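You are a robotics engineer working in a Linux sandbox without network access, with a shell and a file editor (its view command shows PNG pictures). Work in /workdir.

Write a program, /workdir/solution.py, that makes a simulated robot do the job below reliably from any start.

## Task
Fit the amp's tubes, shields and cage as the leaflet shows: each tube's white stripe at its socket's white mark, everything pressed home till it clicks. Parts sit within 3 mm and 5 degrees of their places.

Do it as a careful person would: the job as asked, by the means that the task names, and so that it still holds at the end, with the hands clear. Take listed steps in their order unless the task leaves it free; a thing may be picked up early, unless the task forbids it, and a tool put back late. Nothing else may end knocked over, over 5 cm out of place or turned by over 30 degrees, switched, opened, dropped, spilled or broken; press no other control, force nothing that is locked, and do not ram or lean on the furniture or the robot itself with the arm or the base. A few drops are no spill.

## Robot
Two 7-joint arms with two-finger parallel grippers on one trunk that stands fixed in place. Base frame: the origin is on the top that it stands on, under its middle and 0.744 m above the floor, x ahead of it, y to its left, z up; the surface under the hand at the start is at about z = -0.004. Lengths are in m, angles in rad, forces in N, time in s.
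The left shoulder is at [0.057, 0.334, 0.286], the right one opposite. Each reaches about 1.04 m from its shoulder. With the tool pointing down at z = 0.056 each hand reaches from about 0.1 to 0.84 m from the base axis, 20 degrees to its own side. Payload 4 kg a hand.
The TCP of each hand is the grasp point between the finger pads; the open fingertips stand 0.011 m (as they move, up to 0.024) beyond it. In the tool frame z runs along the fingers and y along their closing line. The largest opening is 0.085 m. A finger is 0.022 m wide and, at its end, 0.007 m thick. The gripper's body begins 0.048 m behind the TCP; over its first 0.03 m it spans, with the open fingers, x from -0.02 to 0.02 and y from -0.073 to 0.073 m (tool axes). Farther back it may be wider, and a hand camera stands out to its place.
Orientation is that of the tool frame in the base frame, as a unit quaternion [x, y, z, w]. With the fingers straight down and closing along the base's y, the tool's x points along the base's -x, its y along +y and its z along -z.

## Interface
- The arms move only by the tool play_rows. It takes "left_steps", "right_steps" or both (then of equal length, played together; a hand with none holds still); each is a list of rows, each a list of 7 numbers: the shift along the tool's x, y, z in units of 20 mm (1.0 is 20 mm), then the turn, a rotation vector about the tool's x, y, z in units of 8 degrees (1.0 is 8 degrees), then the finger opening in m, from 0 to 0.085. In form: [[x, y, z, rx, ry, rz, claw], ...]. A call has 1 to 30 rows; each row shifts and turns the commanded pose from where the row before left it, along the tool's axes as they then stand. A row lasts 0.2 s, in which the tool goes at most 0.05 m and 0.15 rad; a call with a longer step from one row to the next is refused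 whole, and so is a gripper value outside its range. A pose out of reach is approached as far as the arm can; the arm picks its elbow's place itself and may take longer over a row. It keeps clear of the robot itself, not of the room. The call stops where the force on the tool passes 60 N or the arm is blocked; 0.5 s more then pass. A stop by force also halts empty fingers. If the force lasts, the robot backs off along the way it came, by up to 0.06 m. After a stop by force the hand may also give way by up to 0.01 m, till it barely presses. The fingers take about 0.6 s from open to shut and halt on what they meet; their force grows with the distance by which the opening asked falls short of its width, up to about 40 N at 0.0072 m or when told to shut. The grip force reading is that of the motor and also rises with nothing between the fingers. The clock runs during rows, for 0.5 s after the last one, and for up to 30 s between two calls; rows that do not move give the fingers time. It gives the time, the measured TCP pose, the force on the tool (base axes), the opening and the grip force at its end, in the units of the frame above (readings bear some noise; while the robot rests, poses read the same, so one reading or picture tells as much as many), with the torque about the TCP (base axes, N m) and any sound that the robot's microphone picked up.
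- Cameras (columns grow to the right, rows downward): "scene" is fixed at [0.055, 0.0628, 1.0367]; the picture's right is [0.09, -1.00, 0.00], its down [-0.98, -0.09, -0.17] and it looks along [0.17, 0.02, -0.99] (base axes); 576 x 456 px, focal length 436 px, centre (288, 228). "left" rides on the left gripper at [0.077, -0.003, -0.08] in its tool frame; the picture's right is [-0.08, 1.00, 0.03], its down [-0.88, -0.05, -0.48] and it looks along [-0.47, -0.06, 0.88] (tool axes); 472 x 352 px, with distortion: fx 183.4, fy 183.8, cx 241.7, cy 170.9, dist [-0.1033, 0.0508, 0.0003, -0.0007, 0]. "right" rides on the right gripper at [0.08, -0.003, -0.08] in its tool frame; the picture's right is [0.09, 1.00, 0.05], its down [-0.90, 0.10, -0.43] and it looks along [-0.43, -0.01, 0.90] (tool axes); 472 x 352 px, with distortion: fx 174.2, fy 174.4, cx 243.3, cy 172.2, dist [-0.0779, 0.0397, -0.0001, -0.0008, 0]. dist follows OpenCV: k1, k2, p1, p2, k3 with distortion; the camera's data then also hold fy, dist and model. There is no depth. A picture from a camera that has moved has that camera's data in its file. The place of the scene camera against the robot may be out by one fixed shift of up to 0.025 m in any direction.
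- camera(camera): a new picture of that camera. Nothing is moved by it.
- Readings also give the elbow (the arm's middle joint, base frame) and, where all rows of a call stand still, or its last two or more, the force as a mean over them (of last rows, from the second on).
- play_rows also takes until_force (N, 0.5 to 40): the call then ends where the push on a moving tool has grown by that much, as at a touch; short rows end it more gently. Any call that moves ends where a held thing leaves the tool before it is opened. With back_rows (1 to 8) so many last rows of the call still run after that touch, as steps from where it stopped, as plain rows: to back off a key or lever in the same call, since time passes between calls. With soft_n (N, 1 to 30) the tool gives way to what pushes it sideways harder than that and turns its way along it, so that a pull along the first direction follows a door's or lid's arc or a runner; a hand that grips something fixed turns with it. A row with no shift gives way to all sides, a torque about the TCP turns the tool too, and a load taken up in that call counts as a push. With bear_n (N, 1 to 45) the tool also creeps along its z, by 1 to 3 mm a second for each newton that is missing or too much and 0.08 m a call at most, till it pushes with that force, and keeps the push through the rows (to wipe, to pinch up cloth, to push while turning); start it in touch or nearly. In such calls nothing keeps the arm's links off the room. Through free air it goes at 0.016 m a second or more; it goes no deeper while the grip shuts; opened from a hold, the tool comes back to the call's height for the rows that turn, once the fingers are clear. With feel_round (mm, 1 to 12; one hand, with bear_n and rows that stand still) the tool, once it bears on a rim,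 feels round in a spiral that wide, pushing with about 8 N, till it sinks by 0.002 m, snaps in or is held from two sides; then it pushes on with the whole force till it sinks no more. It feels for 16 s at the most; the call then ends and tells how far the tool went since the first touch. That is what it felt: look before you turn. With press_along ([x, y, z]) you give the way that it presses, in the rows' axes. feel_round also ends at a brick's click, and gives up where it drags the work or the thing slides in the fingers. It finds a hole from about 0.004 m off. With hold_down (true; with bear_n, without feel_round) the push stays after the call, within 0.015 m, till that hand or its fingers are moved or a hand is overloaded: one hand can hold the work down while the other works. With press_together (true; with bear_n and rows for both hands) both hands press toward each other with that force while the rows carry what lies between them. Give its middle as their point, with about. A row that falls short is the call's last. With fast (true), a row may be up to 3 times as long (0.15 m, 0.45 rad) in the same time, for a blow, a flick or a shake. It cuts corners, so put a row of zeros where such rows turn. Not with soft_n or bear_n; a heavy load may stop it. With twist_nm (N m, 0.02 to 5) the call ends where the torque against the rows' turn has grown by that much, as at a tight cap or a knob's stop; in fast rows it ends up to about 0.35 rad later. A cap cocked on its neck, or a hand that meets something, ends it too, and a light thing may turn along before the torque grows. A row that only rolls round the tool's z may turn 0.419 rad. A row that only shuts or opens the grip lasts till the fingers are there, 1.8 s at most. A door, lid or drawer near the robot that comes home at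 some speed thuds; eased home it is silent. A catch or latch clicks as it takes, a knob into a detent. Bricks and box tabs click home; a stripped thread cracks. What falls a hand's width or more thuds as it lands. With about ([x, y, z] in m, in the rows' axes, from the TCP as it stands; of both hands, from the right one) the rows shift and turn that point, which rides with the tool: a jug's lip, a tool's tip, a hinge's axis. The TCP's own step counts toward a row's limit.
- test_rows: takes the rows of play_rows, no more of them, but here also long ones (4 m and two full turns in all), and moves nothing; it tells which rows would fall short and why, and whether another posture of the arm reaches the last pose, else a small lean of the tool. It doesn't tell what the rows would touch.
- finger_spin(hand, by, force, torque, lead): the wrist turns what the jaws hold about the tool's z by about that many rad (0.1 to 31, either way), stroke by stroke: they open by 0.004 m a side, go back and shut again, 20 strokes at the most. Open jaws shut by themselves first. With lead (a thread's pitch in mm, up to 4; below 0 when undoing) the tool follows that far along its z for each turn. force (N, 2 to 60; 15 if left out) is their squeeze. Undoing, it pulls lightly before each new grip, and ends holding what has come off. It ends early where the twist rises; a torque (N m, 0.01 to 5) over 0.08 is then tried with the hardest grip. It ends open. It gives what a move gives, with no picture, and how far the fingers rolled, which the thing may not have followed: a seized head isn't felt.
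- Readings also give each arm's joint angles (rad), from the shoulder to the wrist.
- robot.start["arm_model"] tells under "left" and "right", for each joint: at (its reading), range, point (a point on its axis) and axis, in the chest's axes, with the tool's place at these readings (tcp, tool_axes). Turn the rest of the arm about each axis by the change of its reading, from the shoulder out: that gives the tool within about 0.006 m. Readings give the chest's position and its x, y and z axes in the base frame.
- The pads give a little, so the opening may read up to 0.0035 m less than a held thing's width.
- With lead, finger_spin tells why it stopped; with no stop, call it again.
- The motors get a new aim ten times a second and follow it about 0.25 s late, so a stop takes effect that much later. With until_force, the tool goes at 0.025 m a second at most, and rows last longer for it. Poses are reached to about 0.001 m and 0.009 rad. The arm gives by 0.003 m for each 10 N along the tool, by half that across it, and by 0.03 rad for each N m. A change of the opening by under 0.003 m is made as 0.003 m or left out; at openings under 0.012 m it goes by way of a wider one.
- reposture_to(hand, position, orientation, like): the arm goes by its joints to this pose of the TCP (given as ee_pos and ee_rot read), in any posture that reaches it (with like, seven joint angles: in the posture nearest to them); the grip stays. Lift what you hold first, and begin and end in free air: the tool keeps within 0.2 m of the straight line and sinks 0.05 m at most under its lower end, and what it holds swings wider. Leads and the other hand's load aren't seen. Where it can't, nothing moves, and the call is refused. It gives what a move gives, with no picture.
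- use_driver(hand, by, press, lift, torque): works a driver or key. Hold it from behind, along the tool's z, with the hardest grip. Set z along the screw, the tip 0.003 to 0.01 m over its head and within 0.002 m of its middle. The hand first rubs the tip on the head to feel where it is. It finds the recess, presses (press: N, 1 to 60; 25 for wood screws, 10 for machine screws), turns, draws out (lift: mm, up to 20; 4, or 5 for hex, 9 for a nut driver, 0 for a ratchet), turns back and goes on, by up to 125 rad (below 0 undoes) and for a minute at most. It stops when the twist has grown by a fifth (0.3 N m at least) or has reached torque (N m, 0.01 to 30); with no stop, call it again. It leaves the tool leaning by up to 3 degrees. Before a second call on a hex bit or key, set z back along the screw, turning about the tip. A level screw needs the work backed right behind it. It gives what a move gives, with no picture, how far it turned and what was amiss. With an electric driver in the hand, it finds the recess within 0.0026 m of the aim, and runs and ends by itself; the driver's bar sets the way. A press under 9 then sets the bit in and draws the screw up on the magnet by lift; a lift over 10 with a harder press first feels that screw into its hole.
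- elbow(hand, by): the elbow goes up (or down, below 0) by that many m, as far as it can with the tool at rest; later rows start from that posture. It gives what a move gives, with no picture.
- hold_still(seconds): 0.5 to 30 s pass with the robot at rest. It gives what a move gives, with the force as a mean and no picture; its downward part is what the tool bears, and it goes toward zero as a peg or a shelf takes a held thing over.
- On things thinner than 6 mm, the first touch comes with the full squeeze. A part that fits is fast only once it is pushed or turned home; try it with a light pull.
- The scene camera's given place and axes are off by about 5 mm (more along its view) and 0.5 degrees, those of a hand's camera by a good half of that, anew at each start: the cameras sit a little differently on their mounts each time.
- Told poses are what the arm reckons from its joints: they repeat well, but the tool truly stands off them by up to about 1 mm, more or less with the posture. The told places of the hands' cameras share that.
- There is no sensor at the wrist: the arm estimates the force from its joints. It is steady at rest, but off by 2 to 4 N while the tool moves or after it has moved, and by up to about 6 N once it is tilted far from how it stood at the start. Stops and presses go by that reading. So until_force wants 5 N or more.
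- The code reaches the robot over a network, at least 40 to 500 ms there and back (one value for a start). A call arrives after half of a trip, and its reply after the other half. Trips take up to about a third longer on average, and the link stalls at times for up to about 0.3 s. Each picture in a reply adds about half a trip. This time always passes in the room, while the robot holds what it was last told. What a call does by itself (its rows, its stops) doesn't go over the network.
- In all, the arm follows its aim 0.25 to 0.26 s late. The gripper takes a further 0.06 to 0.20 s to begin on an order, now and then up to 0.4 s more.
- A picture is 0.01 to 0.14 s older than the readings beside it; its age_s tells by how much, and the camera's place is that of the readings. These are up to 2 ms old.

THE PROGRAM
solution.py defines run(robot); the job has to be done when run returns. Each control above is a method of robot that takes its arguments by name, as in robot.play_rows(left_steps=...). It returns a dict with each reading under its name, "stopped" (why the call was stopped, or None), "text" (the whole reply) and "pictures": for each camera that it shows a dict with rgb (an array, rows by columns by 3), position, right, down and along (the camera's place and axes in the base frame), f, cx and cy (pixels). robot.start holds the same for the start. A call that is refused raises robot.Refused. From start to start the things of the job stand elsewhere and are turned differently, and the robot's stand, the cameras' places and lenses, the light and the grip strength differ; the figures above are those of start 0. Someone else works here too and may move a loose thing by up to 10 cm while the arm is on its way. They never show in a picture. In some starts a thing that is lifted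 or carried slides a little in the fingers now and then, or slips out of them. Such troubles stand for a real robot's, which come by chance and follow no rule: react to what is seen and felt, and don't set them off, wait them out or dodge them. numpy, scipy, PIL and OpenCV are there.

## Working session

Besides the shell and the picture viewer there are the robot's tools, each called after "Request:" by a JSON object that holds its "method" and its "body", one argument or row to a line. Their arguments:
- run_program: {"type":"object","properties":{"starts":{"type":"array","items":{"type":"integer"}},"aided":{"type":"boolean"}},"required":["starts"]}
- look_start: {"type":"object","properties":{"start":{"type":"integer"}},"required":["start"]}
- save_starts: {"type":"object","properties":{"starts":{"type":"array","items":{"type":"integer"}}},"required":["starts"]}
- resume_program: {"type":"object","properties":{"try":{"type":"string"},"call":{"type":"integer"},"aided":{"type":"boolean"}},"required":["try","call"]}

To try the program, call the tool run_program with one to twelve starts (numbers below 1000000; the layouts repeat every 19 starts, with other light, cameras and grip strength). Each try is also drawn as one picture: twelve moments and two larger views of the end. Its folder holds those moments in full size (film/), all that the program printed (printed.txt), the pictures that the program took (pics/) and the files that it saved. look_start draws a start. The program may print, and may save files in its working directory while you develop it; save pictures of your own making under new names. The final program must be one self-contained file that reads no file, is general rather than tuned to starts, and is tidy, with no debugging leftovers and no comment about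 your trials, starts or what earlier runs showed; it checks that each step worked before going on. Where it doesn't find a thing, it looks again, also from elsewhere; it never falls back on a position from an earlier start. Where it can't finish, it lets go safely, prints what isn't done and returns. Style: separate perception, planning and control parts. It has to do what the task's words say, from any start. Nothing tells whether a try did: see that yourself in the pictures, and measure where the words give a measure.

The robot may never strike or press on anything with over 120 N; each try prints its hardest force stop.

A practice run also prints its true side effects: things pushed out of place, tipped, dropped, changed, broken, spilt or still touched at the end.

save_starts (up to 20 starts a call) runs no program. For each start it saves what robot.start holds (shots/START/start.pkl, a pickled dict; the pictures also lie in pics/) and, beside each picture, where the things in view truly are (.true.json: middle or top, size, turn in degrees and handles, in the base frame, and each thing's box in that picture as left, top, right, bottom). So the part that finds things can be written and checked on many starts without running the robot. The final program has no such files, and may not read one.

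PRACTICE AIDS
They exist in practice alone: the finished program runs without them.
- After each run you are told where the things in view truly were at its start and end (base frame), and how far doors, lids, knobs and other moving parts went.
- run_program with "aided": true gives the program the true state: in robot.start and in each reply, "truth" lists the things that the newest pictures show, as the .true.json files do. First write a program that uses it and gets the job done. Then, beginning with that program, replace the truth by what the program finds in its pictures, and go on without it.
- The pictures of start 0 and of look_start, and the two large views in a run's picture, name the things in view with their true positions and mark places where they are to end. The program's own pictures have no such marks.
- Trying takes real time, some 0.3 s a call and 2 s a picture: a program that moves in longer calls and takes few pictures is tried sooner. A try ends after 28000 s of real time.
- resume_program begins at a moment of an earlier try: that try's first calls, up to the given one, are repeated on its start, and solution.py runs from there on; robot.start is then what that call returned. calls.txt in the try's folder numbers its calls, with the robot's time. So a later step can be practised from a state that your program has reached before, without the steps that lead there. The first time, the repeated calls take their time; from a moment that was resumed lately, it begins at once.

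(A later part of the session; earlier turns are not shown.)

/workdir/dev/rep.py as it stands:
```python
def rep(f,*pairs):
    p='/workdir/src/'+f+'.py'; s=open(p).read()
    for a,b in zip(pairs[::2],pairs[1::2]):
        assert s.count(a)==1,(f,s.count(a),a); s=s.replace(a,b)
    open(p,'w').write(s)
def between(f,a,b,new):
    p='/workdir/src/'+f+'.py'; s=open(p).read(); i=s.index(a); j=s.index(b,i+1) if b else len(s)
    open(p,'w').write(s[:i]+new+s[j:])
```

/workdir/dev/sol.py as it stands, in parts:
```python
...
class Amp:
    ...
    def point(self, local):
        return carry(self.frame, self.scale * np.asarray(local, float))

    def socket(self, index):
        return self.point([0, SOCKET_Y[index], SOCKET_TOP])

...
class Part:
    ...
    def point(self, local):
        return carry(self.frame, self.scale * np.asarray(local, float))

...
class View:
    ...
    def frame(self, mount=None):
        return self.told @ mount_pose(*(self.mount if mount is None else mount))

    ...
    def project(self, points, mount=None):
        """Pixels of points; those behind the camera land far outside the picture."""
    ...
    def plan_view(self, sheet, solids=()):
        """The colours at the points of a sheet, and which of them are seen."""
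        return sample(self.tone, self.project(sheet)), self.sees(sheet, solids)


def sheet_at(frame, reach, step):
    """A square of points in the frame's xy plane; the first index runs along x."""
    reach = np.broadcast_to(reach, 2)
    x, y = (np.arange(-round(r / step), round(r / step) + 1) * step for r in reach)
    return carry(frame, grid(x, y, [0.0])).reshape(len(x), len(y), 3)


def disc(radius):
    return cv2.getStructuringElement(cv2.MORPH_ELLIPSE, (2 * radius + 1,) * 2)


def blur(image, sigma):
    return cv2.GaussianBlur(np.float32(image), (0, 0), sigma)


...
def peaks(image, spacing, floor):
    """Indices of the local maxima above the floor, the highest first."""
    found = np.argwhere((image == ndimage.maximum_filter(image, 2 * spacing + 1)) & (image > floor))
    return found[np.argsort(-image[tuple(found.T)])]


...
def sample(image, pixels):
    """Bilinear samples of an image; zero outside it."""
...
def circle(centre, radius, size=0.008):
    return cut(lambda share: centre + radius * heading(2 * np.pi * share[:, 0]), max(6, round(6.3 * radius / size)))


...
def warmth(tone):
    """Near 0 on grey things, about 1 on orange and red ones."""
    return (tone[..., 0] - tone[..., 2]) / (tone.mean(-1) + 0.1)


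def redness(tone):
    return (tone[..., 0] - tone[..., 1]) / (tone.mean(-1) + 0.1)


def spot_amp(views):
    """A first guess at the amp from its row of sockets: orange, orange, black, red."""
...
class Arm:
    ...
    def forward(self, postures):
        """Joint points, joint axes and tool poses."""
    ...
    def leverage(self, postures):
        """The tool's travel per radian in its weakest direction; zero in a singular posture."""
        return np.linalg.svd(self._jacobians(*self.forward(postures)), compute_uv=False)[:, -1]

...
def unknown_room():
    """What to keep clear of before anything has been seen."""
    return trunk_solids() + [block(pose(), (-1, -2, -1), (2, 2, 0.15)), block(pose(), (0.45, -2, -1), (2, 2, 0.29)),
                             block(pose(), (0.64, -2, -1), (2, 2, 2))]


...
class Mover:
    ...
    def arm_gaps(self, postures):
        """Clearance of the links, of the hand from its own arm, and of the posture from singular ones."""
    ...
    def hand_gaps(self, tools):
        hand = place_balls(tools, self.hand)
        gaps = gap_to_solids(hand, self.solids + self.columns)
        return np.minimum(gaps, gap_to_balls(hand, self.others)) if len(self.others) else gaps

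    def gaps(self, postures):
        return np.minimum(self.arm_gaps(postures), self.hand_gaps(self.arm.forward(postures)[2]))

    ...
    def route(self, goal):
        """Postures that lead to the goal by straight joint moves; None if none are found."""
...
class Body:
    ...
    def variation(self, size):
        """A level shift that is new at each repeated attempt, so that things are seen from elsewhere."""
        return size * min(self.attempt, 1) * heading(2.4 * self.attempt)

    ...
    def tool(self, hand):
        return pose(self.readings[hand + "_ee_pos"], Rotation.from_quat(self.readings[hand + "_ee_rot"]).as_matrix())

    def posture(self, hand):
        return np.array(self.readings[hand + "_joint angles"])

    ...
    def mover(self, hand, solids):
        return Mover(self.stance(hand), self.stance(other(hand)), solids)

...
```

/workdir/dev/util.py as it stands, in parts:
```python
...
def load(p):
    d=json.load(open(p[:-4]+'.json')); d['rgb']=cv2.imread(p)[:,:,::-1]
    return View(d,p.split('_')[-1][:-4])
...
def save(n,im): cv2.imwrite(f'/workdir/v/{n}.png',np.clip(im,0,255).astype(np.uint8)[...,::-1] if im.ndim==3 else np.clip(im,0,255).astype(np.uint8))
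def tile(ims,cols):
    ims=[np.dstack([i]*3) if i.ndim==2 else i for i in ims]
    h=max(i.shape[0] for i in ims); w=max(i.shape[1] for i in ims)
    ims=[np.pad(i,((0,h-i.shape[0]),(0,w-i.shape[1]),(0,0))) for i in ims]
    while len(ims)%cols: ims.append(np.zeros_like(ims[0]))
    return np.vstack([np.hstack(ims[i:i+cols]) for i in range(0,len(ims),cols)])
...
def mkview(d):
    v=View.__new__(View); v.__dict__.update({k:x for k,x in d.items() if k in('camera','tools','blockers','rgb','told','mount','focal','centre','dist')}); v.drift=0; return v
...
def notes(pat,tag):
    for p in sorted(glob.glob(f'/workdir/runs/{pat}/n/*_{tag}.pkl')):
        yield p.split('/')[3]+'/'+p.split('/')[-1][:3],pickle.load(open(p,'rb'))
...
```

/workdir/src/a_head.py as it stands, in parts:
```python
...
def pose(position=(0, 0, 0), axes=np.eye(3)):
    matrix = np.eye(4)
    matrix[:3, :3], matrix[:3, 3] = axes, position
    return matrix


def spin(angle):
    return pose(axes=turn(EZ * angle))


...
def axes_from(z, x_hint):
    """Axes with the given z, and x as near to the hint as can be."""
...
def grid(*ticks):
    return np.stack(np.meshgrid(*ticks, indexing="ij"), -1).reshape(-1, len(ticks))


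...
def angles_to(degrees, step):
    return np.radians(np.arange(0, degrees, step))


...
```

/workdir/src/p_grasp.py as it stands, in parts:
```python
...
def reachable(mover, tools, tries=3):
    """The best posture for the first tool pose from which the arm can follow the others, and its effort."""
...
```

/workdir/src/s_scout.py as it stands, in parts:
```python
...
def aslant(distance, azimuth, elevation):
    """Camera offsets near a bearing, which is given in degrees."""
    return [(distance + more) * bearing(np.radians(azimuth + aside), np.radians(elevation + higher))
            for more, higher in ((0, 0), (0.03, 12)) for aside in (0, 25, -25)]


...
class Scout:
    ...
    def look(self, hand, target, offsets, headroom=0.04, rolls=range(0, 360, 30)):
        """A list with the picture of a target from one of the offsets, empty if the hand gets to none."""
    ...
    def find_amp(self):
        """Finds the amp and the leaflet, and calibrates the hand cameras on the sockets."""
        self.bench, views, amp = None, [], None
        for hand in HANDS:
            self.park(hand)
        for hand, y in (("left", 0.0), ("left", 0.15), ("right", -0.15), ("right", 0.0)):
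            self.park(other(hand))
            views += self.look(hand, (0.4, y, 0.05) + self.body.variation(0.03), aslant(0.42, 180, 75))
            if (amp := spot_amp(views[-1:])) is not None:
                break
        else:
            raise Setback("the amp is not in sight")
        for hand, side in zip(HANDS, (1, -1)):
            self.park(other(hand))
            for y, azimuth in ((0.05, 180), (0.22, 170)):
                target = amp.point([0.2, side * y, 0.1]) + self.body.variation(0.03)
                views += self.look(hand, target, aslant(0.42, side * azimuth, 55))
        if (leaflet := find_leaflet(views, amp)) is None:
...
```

```bash
cd /workdir && cat > /tmp/t63.py <<'E'
exec(open('/workdir/dev/util.py').read())
j=pickle.load(open('/workdir/runs/023_start63/n/ck_14.pkl','rb'))
b=j.body
for h in HANDS:
    print(h,b.posture(h),b.tool(h)[:3,3],b.tool(h)[:3,2])
    m=b.mover(h,unknown_room())
    q=b.posture(h)[None]
    print('gaps',m.gaps(q),m.arm_gaps(q),m.arm.leverage(q),m.hand_gaps(m.arm.forward(q)[2]))
    place=np.array([0.38,0.4 if h=='left' else -0.4,0.36])
    for a in angles_to(360,90):
        t=pose(place,DOWN)@spin(a)
        p,c=reachable(m,[t]); print(np.degrees(a),p,c, None if p is None else (m.gaps(p[None]),m.route(p)))
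E
python3 /tmp/t63.py; grep -n "def reachable" -A14 src/p_grasp.py
```

```text
left [-0.295 -0.908 -1.873  1.189 -0.044  1.648 -1.735] [-0.1048 -0.0832  0.3252] [ 0.7198 -0.0689 -0.6908]
gaps [0.0201] [0.06] [0.1114] [0.0201]
0.0 [-1.3528  0.4797 -1.7043  1.6245  0.4752  1.5845  2.7806] 2.339353294711337 (array([0.06]), None)
90.0 [-1.3587  0.2177 -1.3697  1.6247  0.2144  1.4749 -1.5977] 1.8287098051581852 (array([0.0585]), None)
180.0 [-1.3595  0.2174 -1.3701  1.625   0.2141  1.4748 -0.0264] 1.8778003841784199 (array([0.0584]), None)
270.0 [-1.3595  0.2175 -1.3699  1.6249  0.2142  1.4748  1.5445] 2.0040792046925344 (array([0.0585]), None)
right [-0.3    0.042 -0.084  1.646  0.002  1.456  1.785] [ 0.3804 -0.4002  0.3601] [-0.0014  0.0014 -1.    ]
gaps [0.06] [0.06] [0.1417] [0.06]
0.0 [-0.2171  0.0368  0.0021  1.652  -0.0002  1.4528 -2.9227] 1.6552201585293214 (array([0.06]), [array([-0.2171,  0.0368,  0.0021,  1.652 , -0.0002,  1.4528, -2.9227])])
90.0 [-0.2173  0.0368  0.0022  1.652  -0.0002  1.4528  1.7901] 0.10808477362933093 (array([0.06]), [array([-0.2173,  0.0368,  0.0022,  1.652 , -0.0002,  1.4528,  1.7901])])
180.0 [-0.2173  0.0365  0.0022  1.6523 -0.0002  1.4528  0.2193] 0.4060825214307262 (array([0.06]), [array([-0.2173,  0.0365,  0.0022,  1.6523, -0.0002,  1.4528,  0.2193])])
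270.0 [-0.2171  0.0365  0.0021  1.6523 -0.0002  1.4528 -1.3519] 0.7916440355541541 (array([0.06]), [array([-0.2171,  0.0365,  0.0021,  1.6523, -0.0002,  1.4528, -1.3519])])
105:def reachable(mover, tools, tries=3):
106-    """The best posture for the first tool pose from which the arm can follow the others, and its effort."""
107-    postures, efforts = mover.options(tools[0])
108-    for posture, effort in list(zip(postures, efforts))[:tries]:
109-        if len(tools) == 1 or mover.follow(posture, tools[1:]) is not None:
110-            return posture, effort
111-    return None, np.inf
112-
113-
114-def plan_grasp(grasps, stances, solids, motions=(), least=0.0008):
115-    """The best of the grasps that an arm can reach, lead through the motions and lift; or None.
116-
117-    Earlier stances are preferred. The other arm is taken to be out of the way.
118-    """
119-    best, tried = None, set()
```

View /workdir/runs/023_start63/film.png

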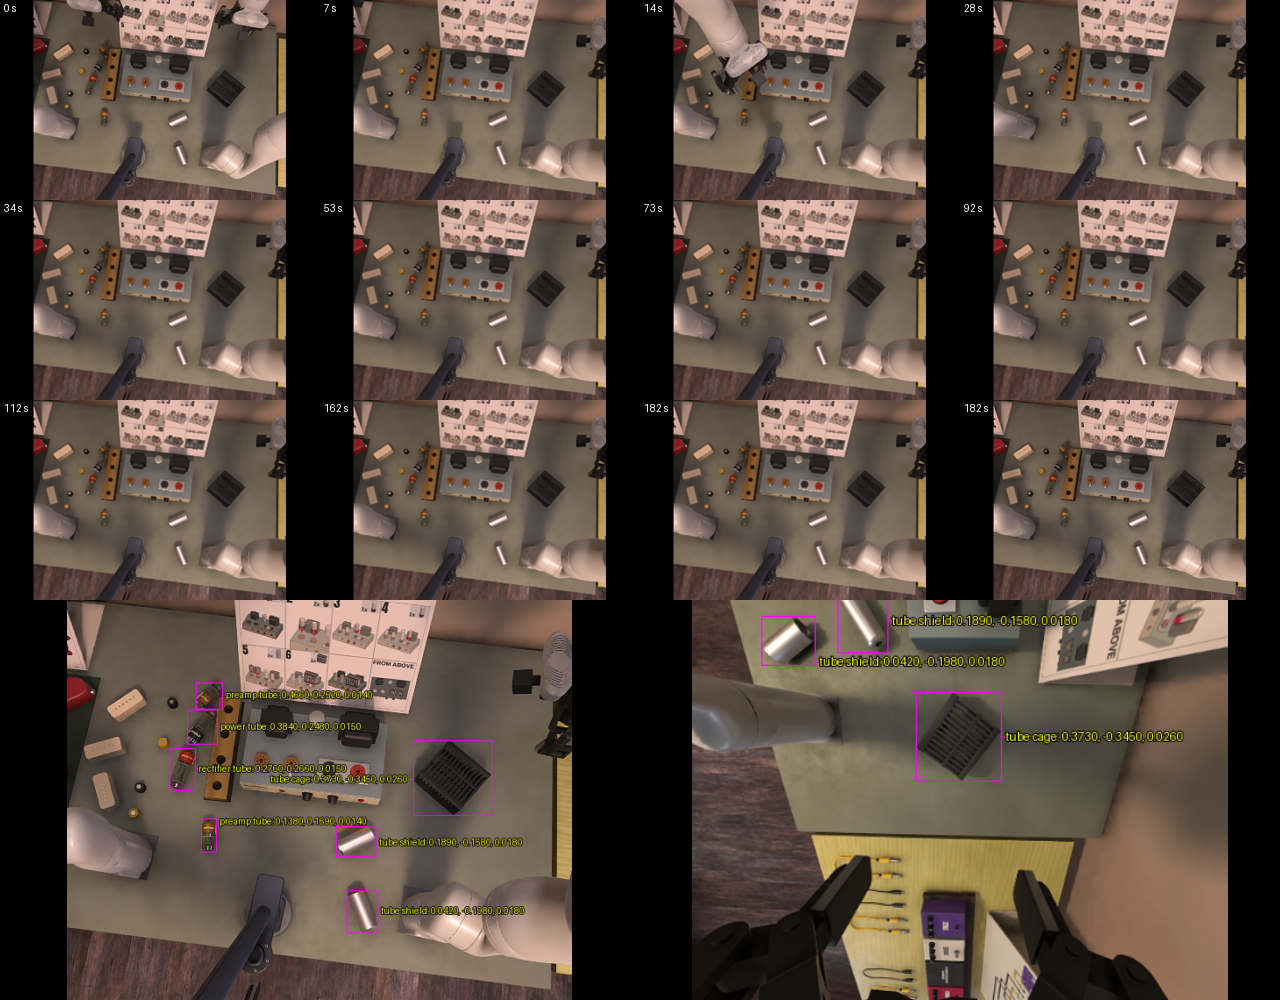

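```bash
cd /workdir && cat src/c_view.py src/d_amp.py; ls runs/023_start63/pics
```

```text
# ======================================================================================
# Perception: pictures
# ======================================================================================

@lru_cache(64)
def mount_pose(*values):
    return pose(values[:3], turn(values[3:]))


class View:
    """A picture with its camera. `mount` corrects the told place of the camera.

    `drift` is how many pixels the whole picture may be off against the frame that it is used in.
    """

    def __init__(self, data, camera, mount=None):
        self.camera, self.tools, self.blockers = camera, {}, np.empty((0, 4))
        self.drift = 0.0
        self.rgb = np.asarray(data["rgb"])[..., :3].astype(np.uint8)
        axes = np.column_stack([data["right"], data["down"], data["along"]])
        self.told = pose(data["position"], Rotation.from_matrix(axes).as_matrix())
        self.mount = np.zeros(6) if mount is None else mount
        self.focal = np.array([data["f"], data.get("fy", data["f"])], float)
        self.centre = np.array([data["cx"], data["cy"]], float)
        self.dist = np.array(data.get("dist", np.zeros(5)), float)

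    def frame(self, mount=None):
        return self.told @ mount_pose(*(self.mount if mount is None else mount))

    @property
    def eye(self):
        return self.frame()[:3, 3]

    def project(self, points, mount=None):
        """Pixels of points; those behind the camera land far outside the picture."""
        local = carry(inverse(self.frame(mount)), points)
        depth = np.maximum(local[..., 2], 1e-4)
        x, y = (np.clip(local[..., i] / depth, -4, 4) for i in (0, 1))
        k1, k2, p1, p2, k3 = self.dist
        r2 = np.minimum(x * x + y * y, 5.0)
        gain = 1 + r2 * (k1 + r2 * (k2 + r2 * k3))
        bent = np.stack([x * gain + 2 * p1 * x * y + p2 * (r2 + 2 * x * x),
                         y * gain + 2 * p2 * x * y + p1 * (r2 + 2 * y * y)], -1)
        return np.where(local[..., 2:] > 0.01, bent * self.focal + self.centre, -1e3)

    def rays(self, pixels):
        matrix = np.array([[self.focal[0], 0, self.centre[0]],
                           [0, self.focal[1], self.centre[1]], [0, 0, 1]])
        flat = cv2.undistortPointsIter(np.asarray(pixels, float).reshape(-1, 1, 2), matrix, self.dist,
                                       None, None, (cv2.TERM_CRITERIA_COUNT, 30, 0))[:, 0]
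        return unit(np.column_stack([flat, np.ones(len(flat))])) @ self.frame()[:3, :3].T

    def inside(self, pixels, border=2):
        return ((pixels > border) & (pixels < np.array(self.rgb.shape[1::-1]) - 1 - border)).all(-1)

    @cached_property
    def robot_range(self):
        """For each pixel the distance to the robot's own arms and hands, or 9 m."""
        rows, columns = self.rgb.shape[:2]
        pixels = grid(np.arange(0.5, rows, 2), np.arange(0.5, columns, 2))[:, ::-1]
        rays = self.rays(pixels).astype(np.float32)
        nearest = np.full(len(rays), 9, np.float32)
        for ball in self.blockers:
            offset, radius = ball[:3] - self.eye, ball[3] + 0.002
            distance = np.linalg.norm(offset)
            if distance > radius + 0.002:
                hit = rays @ np.float32(offset) > np.sqrt(distance ** 2 - radius ** 2)
                nearest[hit] = np.minimum(nearest[hit], distance - radius)
        nearest = cv2.morphologyEx(nearest.reshape(-1, (columns + 1) // 2), cv2.MORPH_OPEN, disc(4))
        return cv2.resize(nearest, (columns, rows), interpolation=cv2.INTER_NEAREST)

    def sees(self, points, solids=()):
        """Which points lie in the picture, hidden neither by the robot nor by the solids."""
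        pixels = self.project(points)
        seen = self.inside(pixels) & (sample(self.robot_range, pixels) > np.linalg.norm(points - self.eye, axis=-1))
        if len(solids) and seen.any():
            low, high = points[seen].min(0), points[seen].max(0)
            shares = np.linspace(0, 1, 12)
            path = self.eye + shares[:, None] * ((low + high) / 2 - self.eye)
            cone = shares * np.linalg.norm(high - low) / 2 + np.linalg.norm(path[1] - path[0]) / 2
            for solid in solids:
                if (solid.distance(path) < cone).any():
                    seen[seen] = ~solid.hides(self.eye, points[seen])
        return seen

    @cached_property
    def tone(self):
        """The picture's colours as multiples of the bench top's, which removes cast and exposure."""
        bench = grid(np.arange(0, 0.56, 0.01), np.arange(-0.48, 0.5, 0.01), [0.0])
        pixels = self.project(bench[self.sees(bench)])
        colours = sample(self.rgb, pixels) if len(pixels) > 100 else self.rgb.reshape(-1, 3)
        colours = colours.astype(np.float32) + 2
        level = colours.mean(1, keepdims=True)
        return (self.rgb.astype(np.float32) + 2) / (np.median(colours / level, axis=0) * np.median(level))

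    def seen_from(self, hand):
        """The same view in the frame of a hand's tool as that stood."""
        view = copy(self)
        view.tone, view.robot_range = self.tone, self.robot_range
        view.told = inverse(self.tools[hand]) @ self.told
        view.drift = 0.0 if hand == self.camera else 1.5
        return view

    def colours(self, points, solids=()):
        """The colours at those of the points that are seen."""
        return sample(self.tone, self.project(points[self.sees(points, solids)]))

    def plan_view(self, sheet, solids=()):
        """The colours at the points of a sheet, and which of them are seen."""
        return sample(self.tone, self.project(sheet)), self.sees(sheet, solids)


def sheet_at(frame, reach, step):
    """A square of points in the frame's xy plane; the first index runs along x."""
    reach = np.broadcast_to(reach, 2)
    x, y = (np.arange(-round(r / step), round(r / step) + 1) * step for r in reach)
    return carry(frame, grid(x, y, [0.0])).reshape(len(x), len(y), 3)


def disc(radius):
    return cv2.getStructuringElement(cv2.MORPH_ELLIPSE, (2 * radius + 1,) * 2)


def blur(image, sigma):
    return cv2.GaussianBlur(np.float32(image), (0, 0), sigma)


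def correlate(image, kernel):
    return cv2.filter2D(np.float32(image), -1, np.float32(kernel), borderType=cv2.BORDER_CONSTANT)


def peaks(image, spacing, floor):
    """Indices of the local maxima above the floor, the highest first."""
    found = np.argwhere((image == ndimage.maximum_filter(image, 2 * spacing + 1)) & (image > floor))
    return found[np.argsort(-image[tuple(found.T)])]


def summit(before, middle, after):
    """Offset of the top of a parabola through three neighbouring values."""
    return np.clip(0.5 * (after - before) / np.maximum(2 * middle - before - after, 1e-9), -1, 1)


def sample(image, pixels):
    """Bilinear samples of an image; zero outside it."""
    shape = pixels.shape[:-1]
    flat = pixels.reshape(-1, 2).astype(np.float32)
    count = len(flat)
    flat = np.vstack([flat, np.zeros((-count % 512 or 512, 2), np.float32)]).reshape(-1, 512, 2)
    values = cv2.remap(image, flat, None, cv2.INTER_LINEAR)
    return values.reshape((-1,) + image.shape[2:])[:count].reshape(shape + image.shape[2:])
# ======================================================================================
# Perception: the amp, and the cameras' true places
# ======================================================================================

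def warmth(tone):
    """Near 0 on grey things, about 1 on orange and red ones."""
    return (tone[..., 0] - tone[..., 2]) / (tone.mean(-1) + 0.1)


def redness(tone):
    return (tone[..., 0] - tone[..., 1]) / (tone.mean(-1) + 0.1)


def spot_amp(views):
    """A first guess at the amp from its row of sockets: orange, orange, black, red."""
    sheet = sheet_at(pose((0.35, 0, SOCKET_TOP - 0.005)), (0.25, 0.45), 0.002)
    best, best_score = None, 0.1
    shares = (SOCKET_Y - SOCKET_Y[0]) / (SOCKET_Y[3] - SOCKET_Y[0])
    for view in views:
        tone, seen = view.plan_view(sheet)
        warm, red = blur(warmth(tone) * seen, 2.5), blur(redness(tone) * seen, 2.5)
        dark = -np.log(blur(tone.mean(-1), 2.5) + 0.05)
        warm_spots = cv2.morphologyEx(warm, cv2.MORPH_TOPHAT, disc(10))
        dark_spots = cv2.morphologyEx(dark, cv2.MORPH_TOPHAT, disc(10))
        spots = peaks(warm_spots, 5, 0.15)[:60]
        for first in spots:
            for last in spots:
                span = sheet[tuple(first)] - sheet[tuple(last)]
                scale = np.linalg.norm(span) / (SOCKET_Y[0] - SOCKET_Y[3])
                if not 0.82 < scale < 1.2:
                    continue
                row = [tuple(np.rint(first + share * (last - first)).astype(int)) for share in shares]
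                between = [tuple(np.rint(first + share * (last - first)).astype(int)) for share in (0.155, 0.5, 0.85)]
                score = min(warm_spots[row[0]], warm_spots[row[1]], dark_spots[row[2]], warm_spots[row[3]],
                            2 * (red[row[3]] - red[row[0]])) - max(0, *(warm[cell] - 0.25 for cell in between))
                if score > best_score:
                    axes = axes_from(EZ, np.cross(span, EZ))
                    origin = sheet[tuple(first)] - scale * axes @ [0, SOCKET_Y[0], SOCKET_TOP]
                    best, best_score = Amp(pose(origin, axes), scale), score
    return best


def sight_socket(view, amp, index, reach):
    """The pixel of an empty socket's middle, found by its ring of pin holes; None if unseen."""
    step, centre = 0.0004, amp.socket(index)
    frame = pose(centre, amp.frame[:3, :3] * amp.scale)
    if not view.sees(sheet_at(frame, 0.014, 0.014)).all() or unit(view.eye - centre)[2] < 0.55:
        return None
    local = sheet_at(pose(), 0.02, step)
    radius = np.linalg.norm(local, axis=-1)
    holes = PIN_CIRCLE * heading(np.radians(np.arange(22.5, 360, 45)))
    dots = np.exp(-0.5 * (np.linalg.norm(local[:, :, None] - holes, axis=-1).min(-1) / 0.0012) ** 2)
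    band = np.abs(radius - PIN_CIRCLE - 0.0003) < 0.003
    dots = np.float32((dots[band].mean() - dots) * band)
    sheet = sheet_at(frame, 0.02 + reach, step)
    tone = sample(view.tone, view.project(sheet))
    blob = cv2.matchTemplate(np.float32(warmth(tone)), np.float32(radius < SOCKET_RADIUS), cv2.TM_CCOEFF_NORMED)
    light = np.log(tone[..., 0] + 0.05)
    light -= blur(light, 6)
    energy = cv2.matchTemplate(light ** 2, np.float32(band), cv2.TM_CCORR)
    match = cv2.matchTemplate(light, dots, cv2.TM_CCORR) / np.sqrt(np.maximum(energy, 1e-6) * (dots ** 2).sum())
    near = np.linalg.norm(np.indices(blob.shape).T - np.unravel_index(blob.argmax(), blob.shape), axis=-1).T < 18
    i, j = np.unravel_index(np.argmax((match * near)[1:-1, 1:-1]), np.subtract(match.shape, 2)) + np.array([1, 1])
    if blob.max() < 0.5 or match[i, j] < 0.55:
        return None
    offset = np.array([i + summit(*match[i - 1:i + 2, j]), j + summit(*match[i, j - 1:j + 2])]) - len(match) // 2
    return view.project(carry(frame, [*offset * step, 0]))


def socket_offset(view, amp, first_empty):
    """How far off its expected place a view shows the nearest empty socket; zero if it shows none."""
    for index in (0, 1, 3):
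        if index >= first_empty and (pixel := sight_socket(view, amp, index, 0.006)) is not None:
            (ray,), expected = view.rays([pixel]), amp.socket(index)
            return view.eye + ray * (expected[2] - view.eye[2]) / ray[2] - expected
    return np.zeros(3)


def calibrate(views, amp, mounts):
    """Fits the amp and corrects the hand cameras' mounts, from views with the hands turned many ways.

    Gives the amp, or None if a camera saw too few sockets.
    """
    for reach in (0.016, 0.005):
        sights = [(k, index, pixel) for k, view in enumerate(views) for index in (0, 1, 3)
                  if (pixel := sight_socket(view, amp, index, reach)) is not None]
        if any(len({k for k, _, _ in sights if views[k].camera == hand}) < 3 for hand in HANDS):
            return None

        def misfit(values):
            trial, errors = amp.nudged(values[:5]), values[17:].reshape(-1, 3)
            mount = dict(zip(HANDS, values[5:17].reshape(2, 6)))
            pixels = [views[k].project(trial.socket(index) + errors[k], mount[views[k].camera]) - pixel
                      for k, index, pixel in sights]
            return np.concatenate([np.ravel(pixels) / 0.25, errors.ravel() / 0.0004,
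                                   values[5:17] / np.tile(np.repeat([0.004, 0.006], 3), 2)])

        start = np.concatenate([np.zeros(5), mounts["left"], mounts["right"], np.zeros(3 * len(views))])
        values = least_squares(misfit, start, loss="soft_l1", f_scale=2, x_scale=0.003, max_nfev=25).x
        amp = amp.nudged(values[:5])
        mounts["left"][:], mounts["right"][:] = values[5:11], values[11:17]
    return amp
000_left.json
000_left.png
000_right.json
000_right.png
000_scene.json
000_scene.png
005_left.json
005_left.png
011_left.json
011_left.png
018_left.json
018_left.png
```

```bash
cd /workdir && cat > /tmp/t63.py <<'E'
exec(open('/workdir/dev/util.py').read())
v=load('/workdir/runs/023_start63/pics/005_left.png')
a=spot_amp([v]); print(a)
sheet = sheet_at(pose((0.35, 0, SOCKET_TOP - 0.005)), (0.25, 0.45), 0.002)
tone, seen = v.plan_view(sheet)
warm, red = blur(warmth(tone) * seen, 2.5), blur(redness(tone) * seen, 2.5)
im=cv2.resize(v.rgb,None,fx=2,fy=2,interpolation=cv2.INTER_CUBIC)
if a:
  for i in range(4): cv2.circle(im,tuple((2*v.project(a.socket(i))).astype(int).tolist()),8+2*i,(0,255,0))
f=lambda x:x[::-1,::-1]
save('a',np.vstack([im[:,:902],tile([f(tone*110),f(warm*200)],2)]))
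E
python3 /tmp/t63.py; python3 - <<'E'
import re
t=open('/workdir/runs/023_start63/log.txt').read()
print(t[:1500])
E
```

```text
Amp(frame=array([[-0.9963,  0.0862,  0.    ,  0.3104],
       [-0.0862, -0.9963,  0.    ,  0.1287],
       [ 0.    ,  0.    ,  1.    , -0.0071],
       [ 0.    ,  0.    ,  0.    ,  1.    ]]), scale=np.float64(1.028460066070039))
1 c0 t0 cpu0 r0 checkpoint  
2 c13 t34 cpu10 r29 setback  text=the left arm can't get out of the way
3 c14 t53 cpu19 r45 checkpoint  
4 c14 t53 cpu28 r56 setback  text=the left arm can't get out of the way
5 c15 t73 cpu37 r74 checkpoint  
6 c15 t73 cpu46 r85 setback  text=the left arm can't get out of the way
7 c16 t92 cpu55 r101 checkpoint  
8 c16 t92 cpu65 r114 setback  text=the left arm can't get out of the way
9 c17 t112 cpu74 r133 checkpoint  
10 c17 t112 cpu86 r173 setback  text=the left arm can't get out of the way
11 c18 t137 cpu98 r243 checkpoint  
12 c18 t137 cpu109 r297 setback  text=the left arm can't get out of the way
13 c19 t162 cpu121 r345 checkpoint  
14 c19 t162 cpu131 r354 setback  text=the left arm can't get out of the way
```

View /workdir/v/a.png

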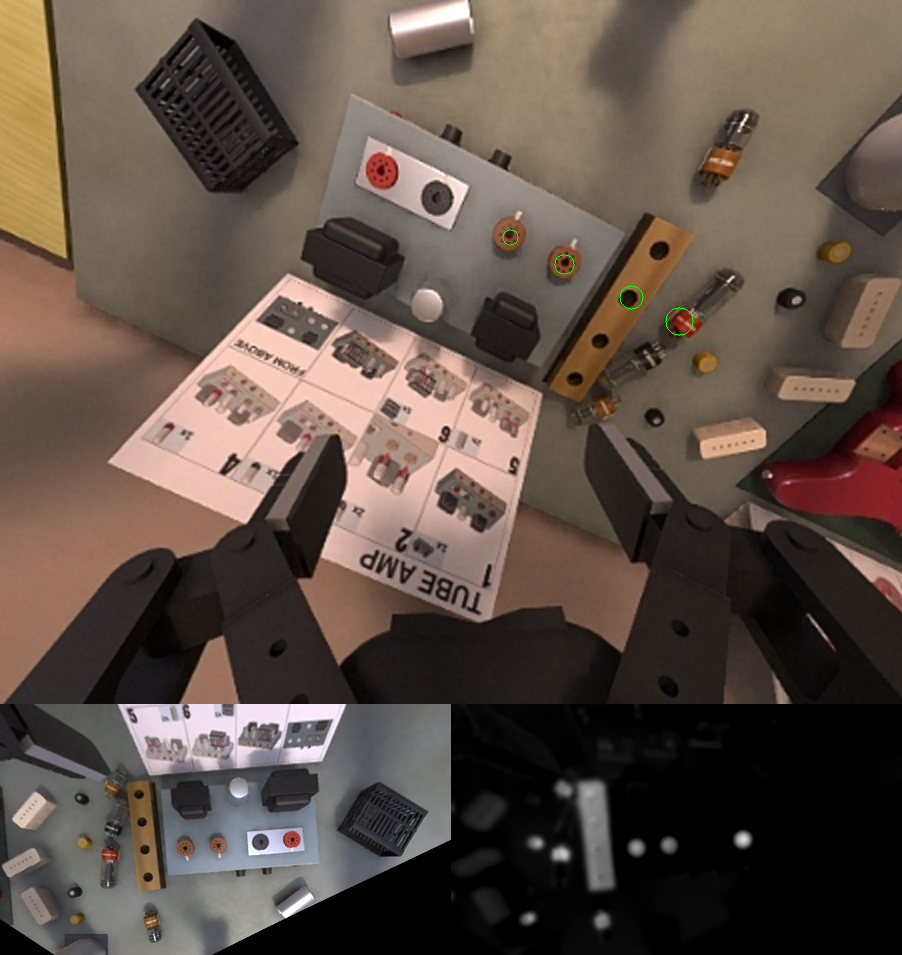

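```bash
cd /workdir && cat > /tmp/e.py <<'E'
exec(open('/workdir/dev/rep.py').read())
between('src/d_amp.py','def spot_amp','def sight_socket','''def spot_amp(view):
    """A first guess at the amp from its row of sockets: orange, orange, black, red. None if there is none.

    The row must lie on a grey ground, with a light plate under its end and dark transformers behind it.
    """
    sheet = sheet_at(pose((0.35, 0, SOCKET_TOP - 0.005)), (0.25, 0.45), 0.002)
    tone, seen = view.plan_view(sheet)
    warm, red = blur(warmth(tone) * seen, 2.5), blur(redness(tone) * seen, 2.5)
    dark = -np.log(blur(tone.mean(-1), 2.5) + 0.05)
    warm_spots, dark_spots = (cv2.morphologyEx(image, cv2.MORPH_TOPHAT, disc(10)) for image in (warm, dark))
    ground = np.vstack([grid([0], (0.077, 0.005, -0.065), [0]), grid((-0.027, 0.027), SOCKET_Y, [0])])
    sockets, plate, transformers = grid([0], SOCKET_Y, [0]), ground[2], grid([0.085], (0.09, -0.09), [0])

    def score(amp):
        def at(image, places):
            return sample(image, (amp.point(places) - sheet[0, 0])[..., 1::-1] / 0.002)

        return min(*at(warm_spots, sockets[[0, 1, 3]]), at(dark_spots, sockets[2]),
                   2 * (at(red, sockets[3]) - at(red, sockets[0])),
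                   at(dark, transformers).min() - at(dark, plate)) - max(0, at(warm, ground).max() - 0.25)

    spots, guesses = sheet[tuple(peaks(warm_spots, 5, 0.15)[:60].T)], []
    for first in spots:
        for span in first - spots:
            scale = np.linalg.norm(span) / (SOCKET_Y[0] - SOCKET_Y[3])
            if 0.82 < scale < 1.2:
                axes = axes_from(EZ, np.cross(span, EZ))
                guesses.append(Amp(pose(first - scale * axes @ [0, SOCKET_Y[0], SOCKET_TOP], axes), scale))
    DEBUG["spot"] = sorted(((float(score(amp)), amp) for amp in guesses), key=lambda o: -o[0])[:4]  # DEV
    return max((amp for amp in guesses if score(amp) > 0.1), key=score, default=None)


''')
rep('src/s_scout.py','''            views += self.look(hand, (0.4, y, 0.05) + self.body.variation(0.03), aslant(0.42, 180, 75))
            if (amp := spot_amp(views[-1:])) is not None:
''','''            views += self.look(hand, (0.4, y, 0.05) + self.body.variation(0.03), aslant(0.42, 180, 75))
            if views and (amp := spot_amp(views[-1])) is not None:
''')
E
python3 /tmp/e.py
cat > dev/t_spot.py <<'E'
exec(open('/workdir/dev/util.py').read())
rows=[('63',load('/workdir/runs/023_start63/pics/005_left.png'),None)]
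for n,d in notes('0[12]*','amp'): rows.append((n,mkview(d['views'][0].__dict__),d['amp']))
for n,v,a in rows:
    v.mount=np.zeros(6)
    f=spot_amp(v)
    ref=a or f
    print(n,'yaw %.0f'%np.degrees(np.arctan2(ref.frame[1,0],ref.frame[0,0])),[(round(s,2),round(float(np.linalg.norm(g.socket(3)-ref.socket(3))+np.linalg.norm(g.socket(0)-ref.socket(0))),3)) for s,g in DEBUG['spot'][:3]])
E
python3 dev/t_spot.py
```

```text
Traceback (most recent call last):
  File "/tmp/e.py", line 2, in <module>
    between('src/d_amp.py','def spot_amp','def sight_socket','''def spot_amp(view):
    ~~~~~~~^^^^^^^^^^^^^^^^^^^^^^^^^^^^^^^^^^^^^^^^^^^^^^^^^^^^^^^^^^^^^^^^^^^^^^^^
  File "<string>", line 7, in between
FileNotFoundError: [Errno 2] No such file or directory: '/workdir/src/src/d_amp.py.py'
Traceback (most recent call last):
  File "/workdir/dev/t_spot.py", line 6, in <module>
    f=spot_amp(v)
  File "/workdir/src/d_amp.py", line 19, in spot_amp
    for view in views:
                ^^^^^
TypeError: 'View' object is not iterable
```

```bash
cd /workdir && cat dev/rep.py; sed -i "s#'src/\([a-z_]*\).py'#'\1'#" /tmp/e.py && python3 /tmp/e.py && python3 dev/t_spot.py
```

```text
def rep(f,*pairs):
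    p='/workdir/src/'+f+'.py'; s=open(p).read()
    for a,b in zip(pairs[::2],pairs[1::2]):
        assert s.count(a)==1,(f,s.count(a),a); s=s.replace(a,b)
    open(p,'w').write(s)
def between(f,a,b,new):
    p='/workdir/src/'+f+'.py'; s=open(p).read(); i=s.index(a); j=s.index(b,i+1) if b else len(s)
    open(p,'w').write(s[:i]+new+s[j:])
63 yaw 4 [(0.63, 0.0), (0.03, 0.74), (0.01, 0.743)]
017_start0/001 yaw 0 [(0.65, 0.007), (-0.02, 0.378), (-0.06, 0.628)]
017_start7/001 yaw -3 [(0.35, 0.014), (0.0, 0.6), (-0.01, 0.837)]
017_start8/001 yaw -11 [(0.49, 0.006), (0.01, 0.3), (0.0, 0.626)]
020_start0/002 yaw 0 [(0.65, 0.007), (-0.02, 0.378), (-0.21, 0.519)]
020_start12/002 yaw 4 [(0.39, 0.009), (-0.02, 0.59), (-0.03, 0.379)]
020_start4/002 yaw -5 [(0.37, 0.008), (0.07, 0.777), (0.02, 0.768)]
020_start5/002 yaw -2 [(0.57, 0.005), (0.1, 0.555), (0.01, 0.426)]
020_start7/002 yaw -3 [(0.43, 0.014), (0.0, 0.271), (0.0, 0.306)]
020_start9/002 yaw -6 [(0.48, 0.015), (-0.01, 0.663), (-0.06, 0.291)]
021_start39/002 yaw -6 [(0.37, 0.021), (0.0, 0.726), (0.0, 0.74)]
021_start40/002 yaw -6 [(0.64, 0.014), (0.0, 0.309), (0.0, 0.707)]
021_start41/002 yaw -11 [(0.37, 0.018), (0.0, 0.399), (-0.02, 0.812)]
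021_start44/002 yaw 4 [(0.64, 0.016), (0.01, 0.732), (0.0, 0.783)]
021_start46/002 yaw -11 [(0.68, 0.012), (-0.08, 0.358), (-0.11, 0.183)]
021_start47/002 yaw -6 [(0.64, 0.007), (0.01, 0.249), (-0.04, 0.663)]
021_start48/002 yaw 2 [(0.33, 0.007), (0.0, 0.601), (0.0, 0.217)]
021_start49/002 yaw 2 [(0.37, 0.014), (0.0, 0.493), (-0.15, 0.526)]
021_start51/002 yaw 5 [(0.46, 0.011), (-0.47, 0.436), (-0.55, 0.388)]
021_start52/002 yaw 4 [(0.35, 0.007), (0.0, 0.791), (0.0, 0.625)]
021_start53/002 yaw 4 [(0.45, 0.009), (0.01, 0.594), (0.0, 0.262)]
021_start54/002 yaw -0 [(0.41, 0.018), (0.01, 0.392), (-0.27, 0.397)]
023_start55/002 yaw -4 [(0.58, 0.009), (0.0, 0.234), (-0.0, 0.424)]
023_start56/002 yaw 2 [(0.59, 0.01), (0.0, 0.265), (0.0, 0.416)]
023_start57/002 yaw -0 [(0.58, 0.014), (0.0, 0.41), (0.0, 0.767)]
023_start58/002 yaw -6 [(0.45, 0.009), (0.01, 0.697), (0.0, 0.732)]
023_start61/002 yaw -5 [(0.51, 0.007), (0.01, 0.187), (-0.02, 0.691)]
023_start62/002 yaw -2 [(0.59, 0.012), (-0.03, 0.331), (-0.08, 0.394)]
023_start64/002 yaw -3 [(0.44, 0.011), (0.0, 0.595), (0.0, 0.782)]
023_start66/002 yaw -6 [(0.59, 0.007), (-0.19, 0.611), (-0.23, 0.665)]
023_start67/002 yaw 2 [(0.29, 0.014), (0.01, 0.414), (0.0, 0.223)]
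023_start68/002 yaw 2 [(0.6, 0.01), (0.0, 0.634), (-0.33, 0.515)]
023_start69/002 yaw 4 [(0.32, 0.013), (0.02, 0.234), (0.0, 0.429)]
```

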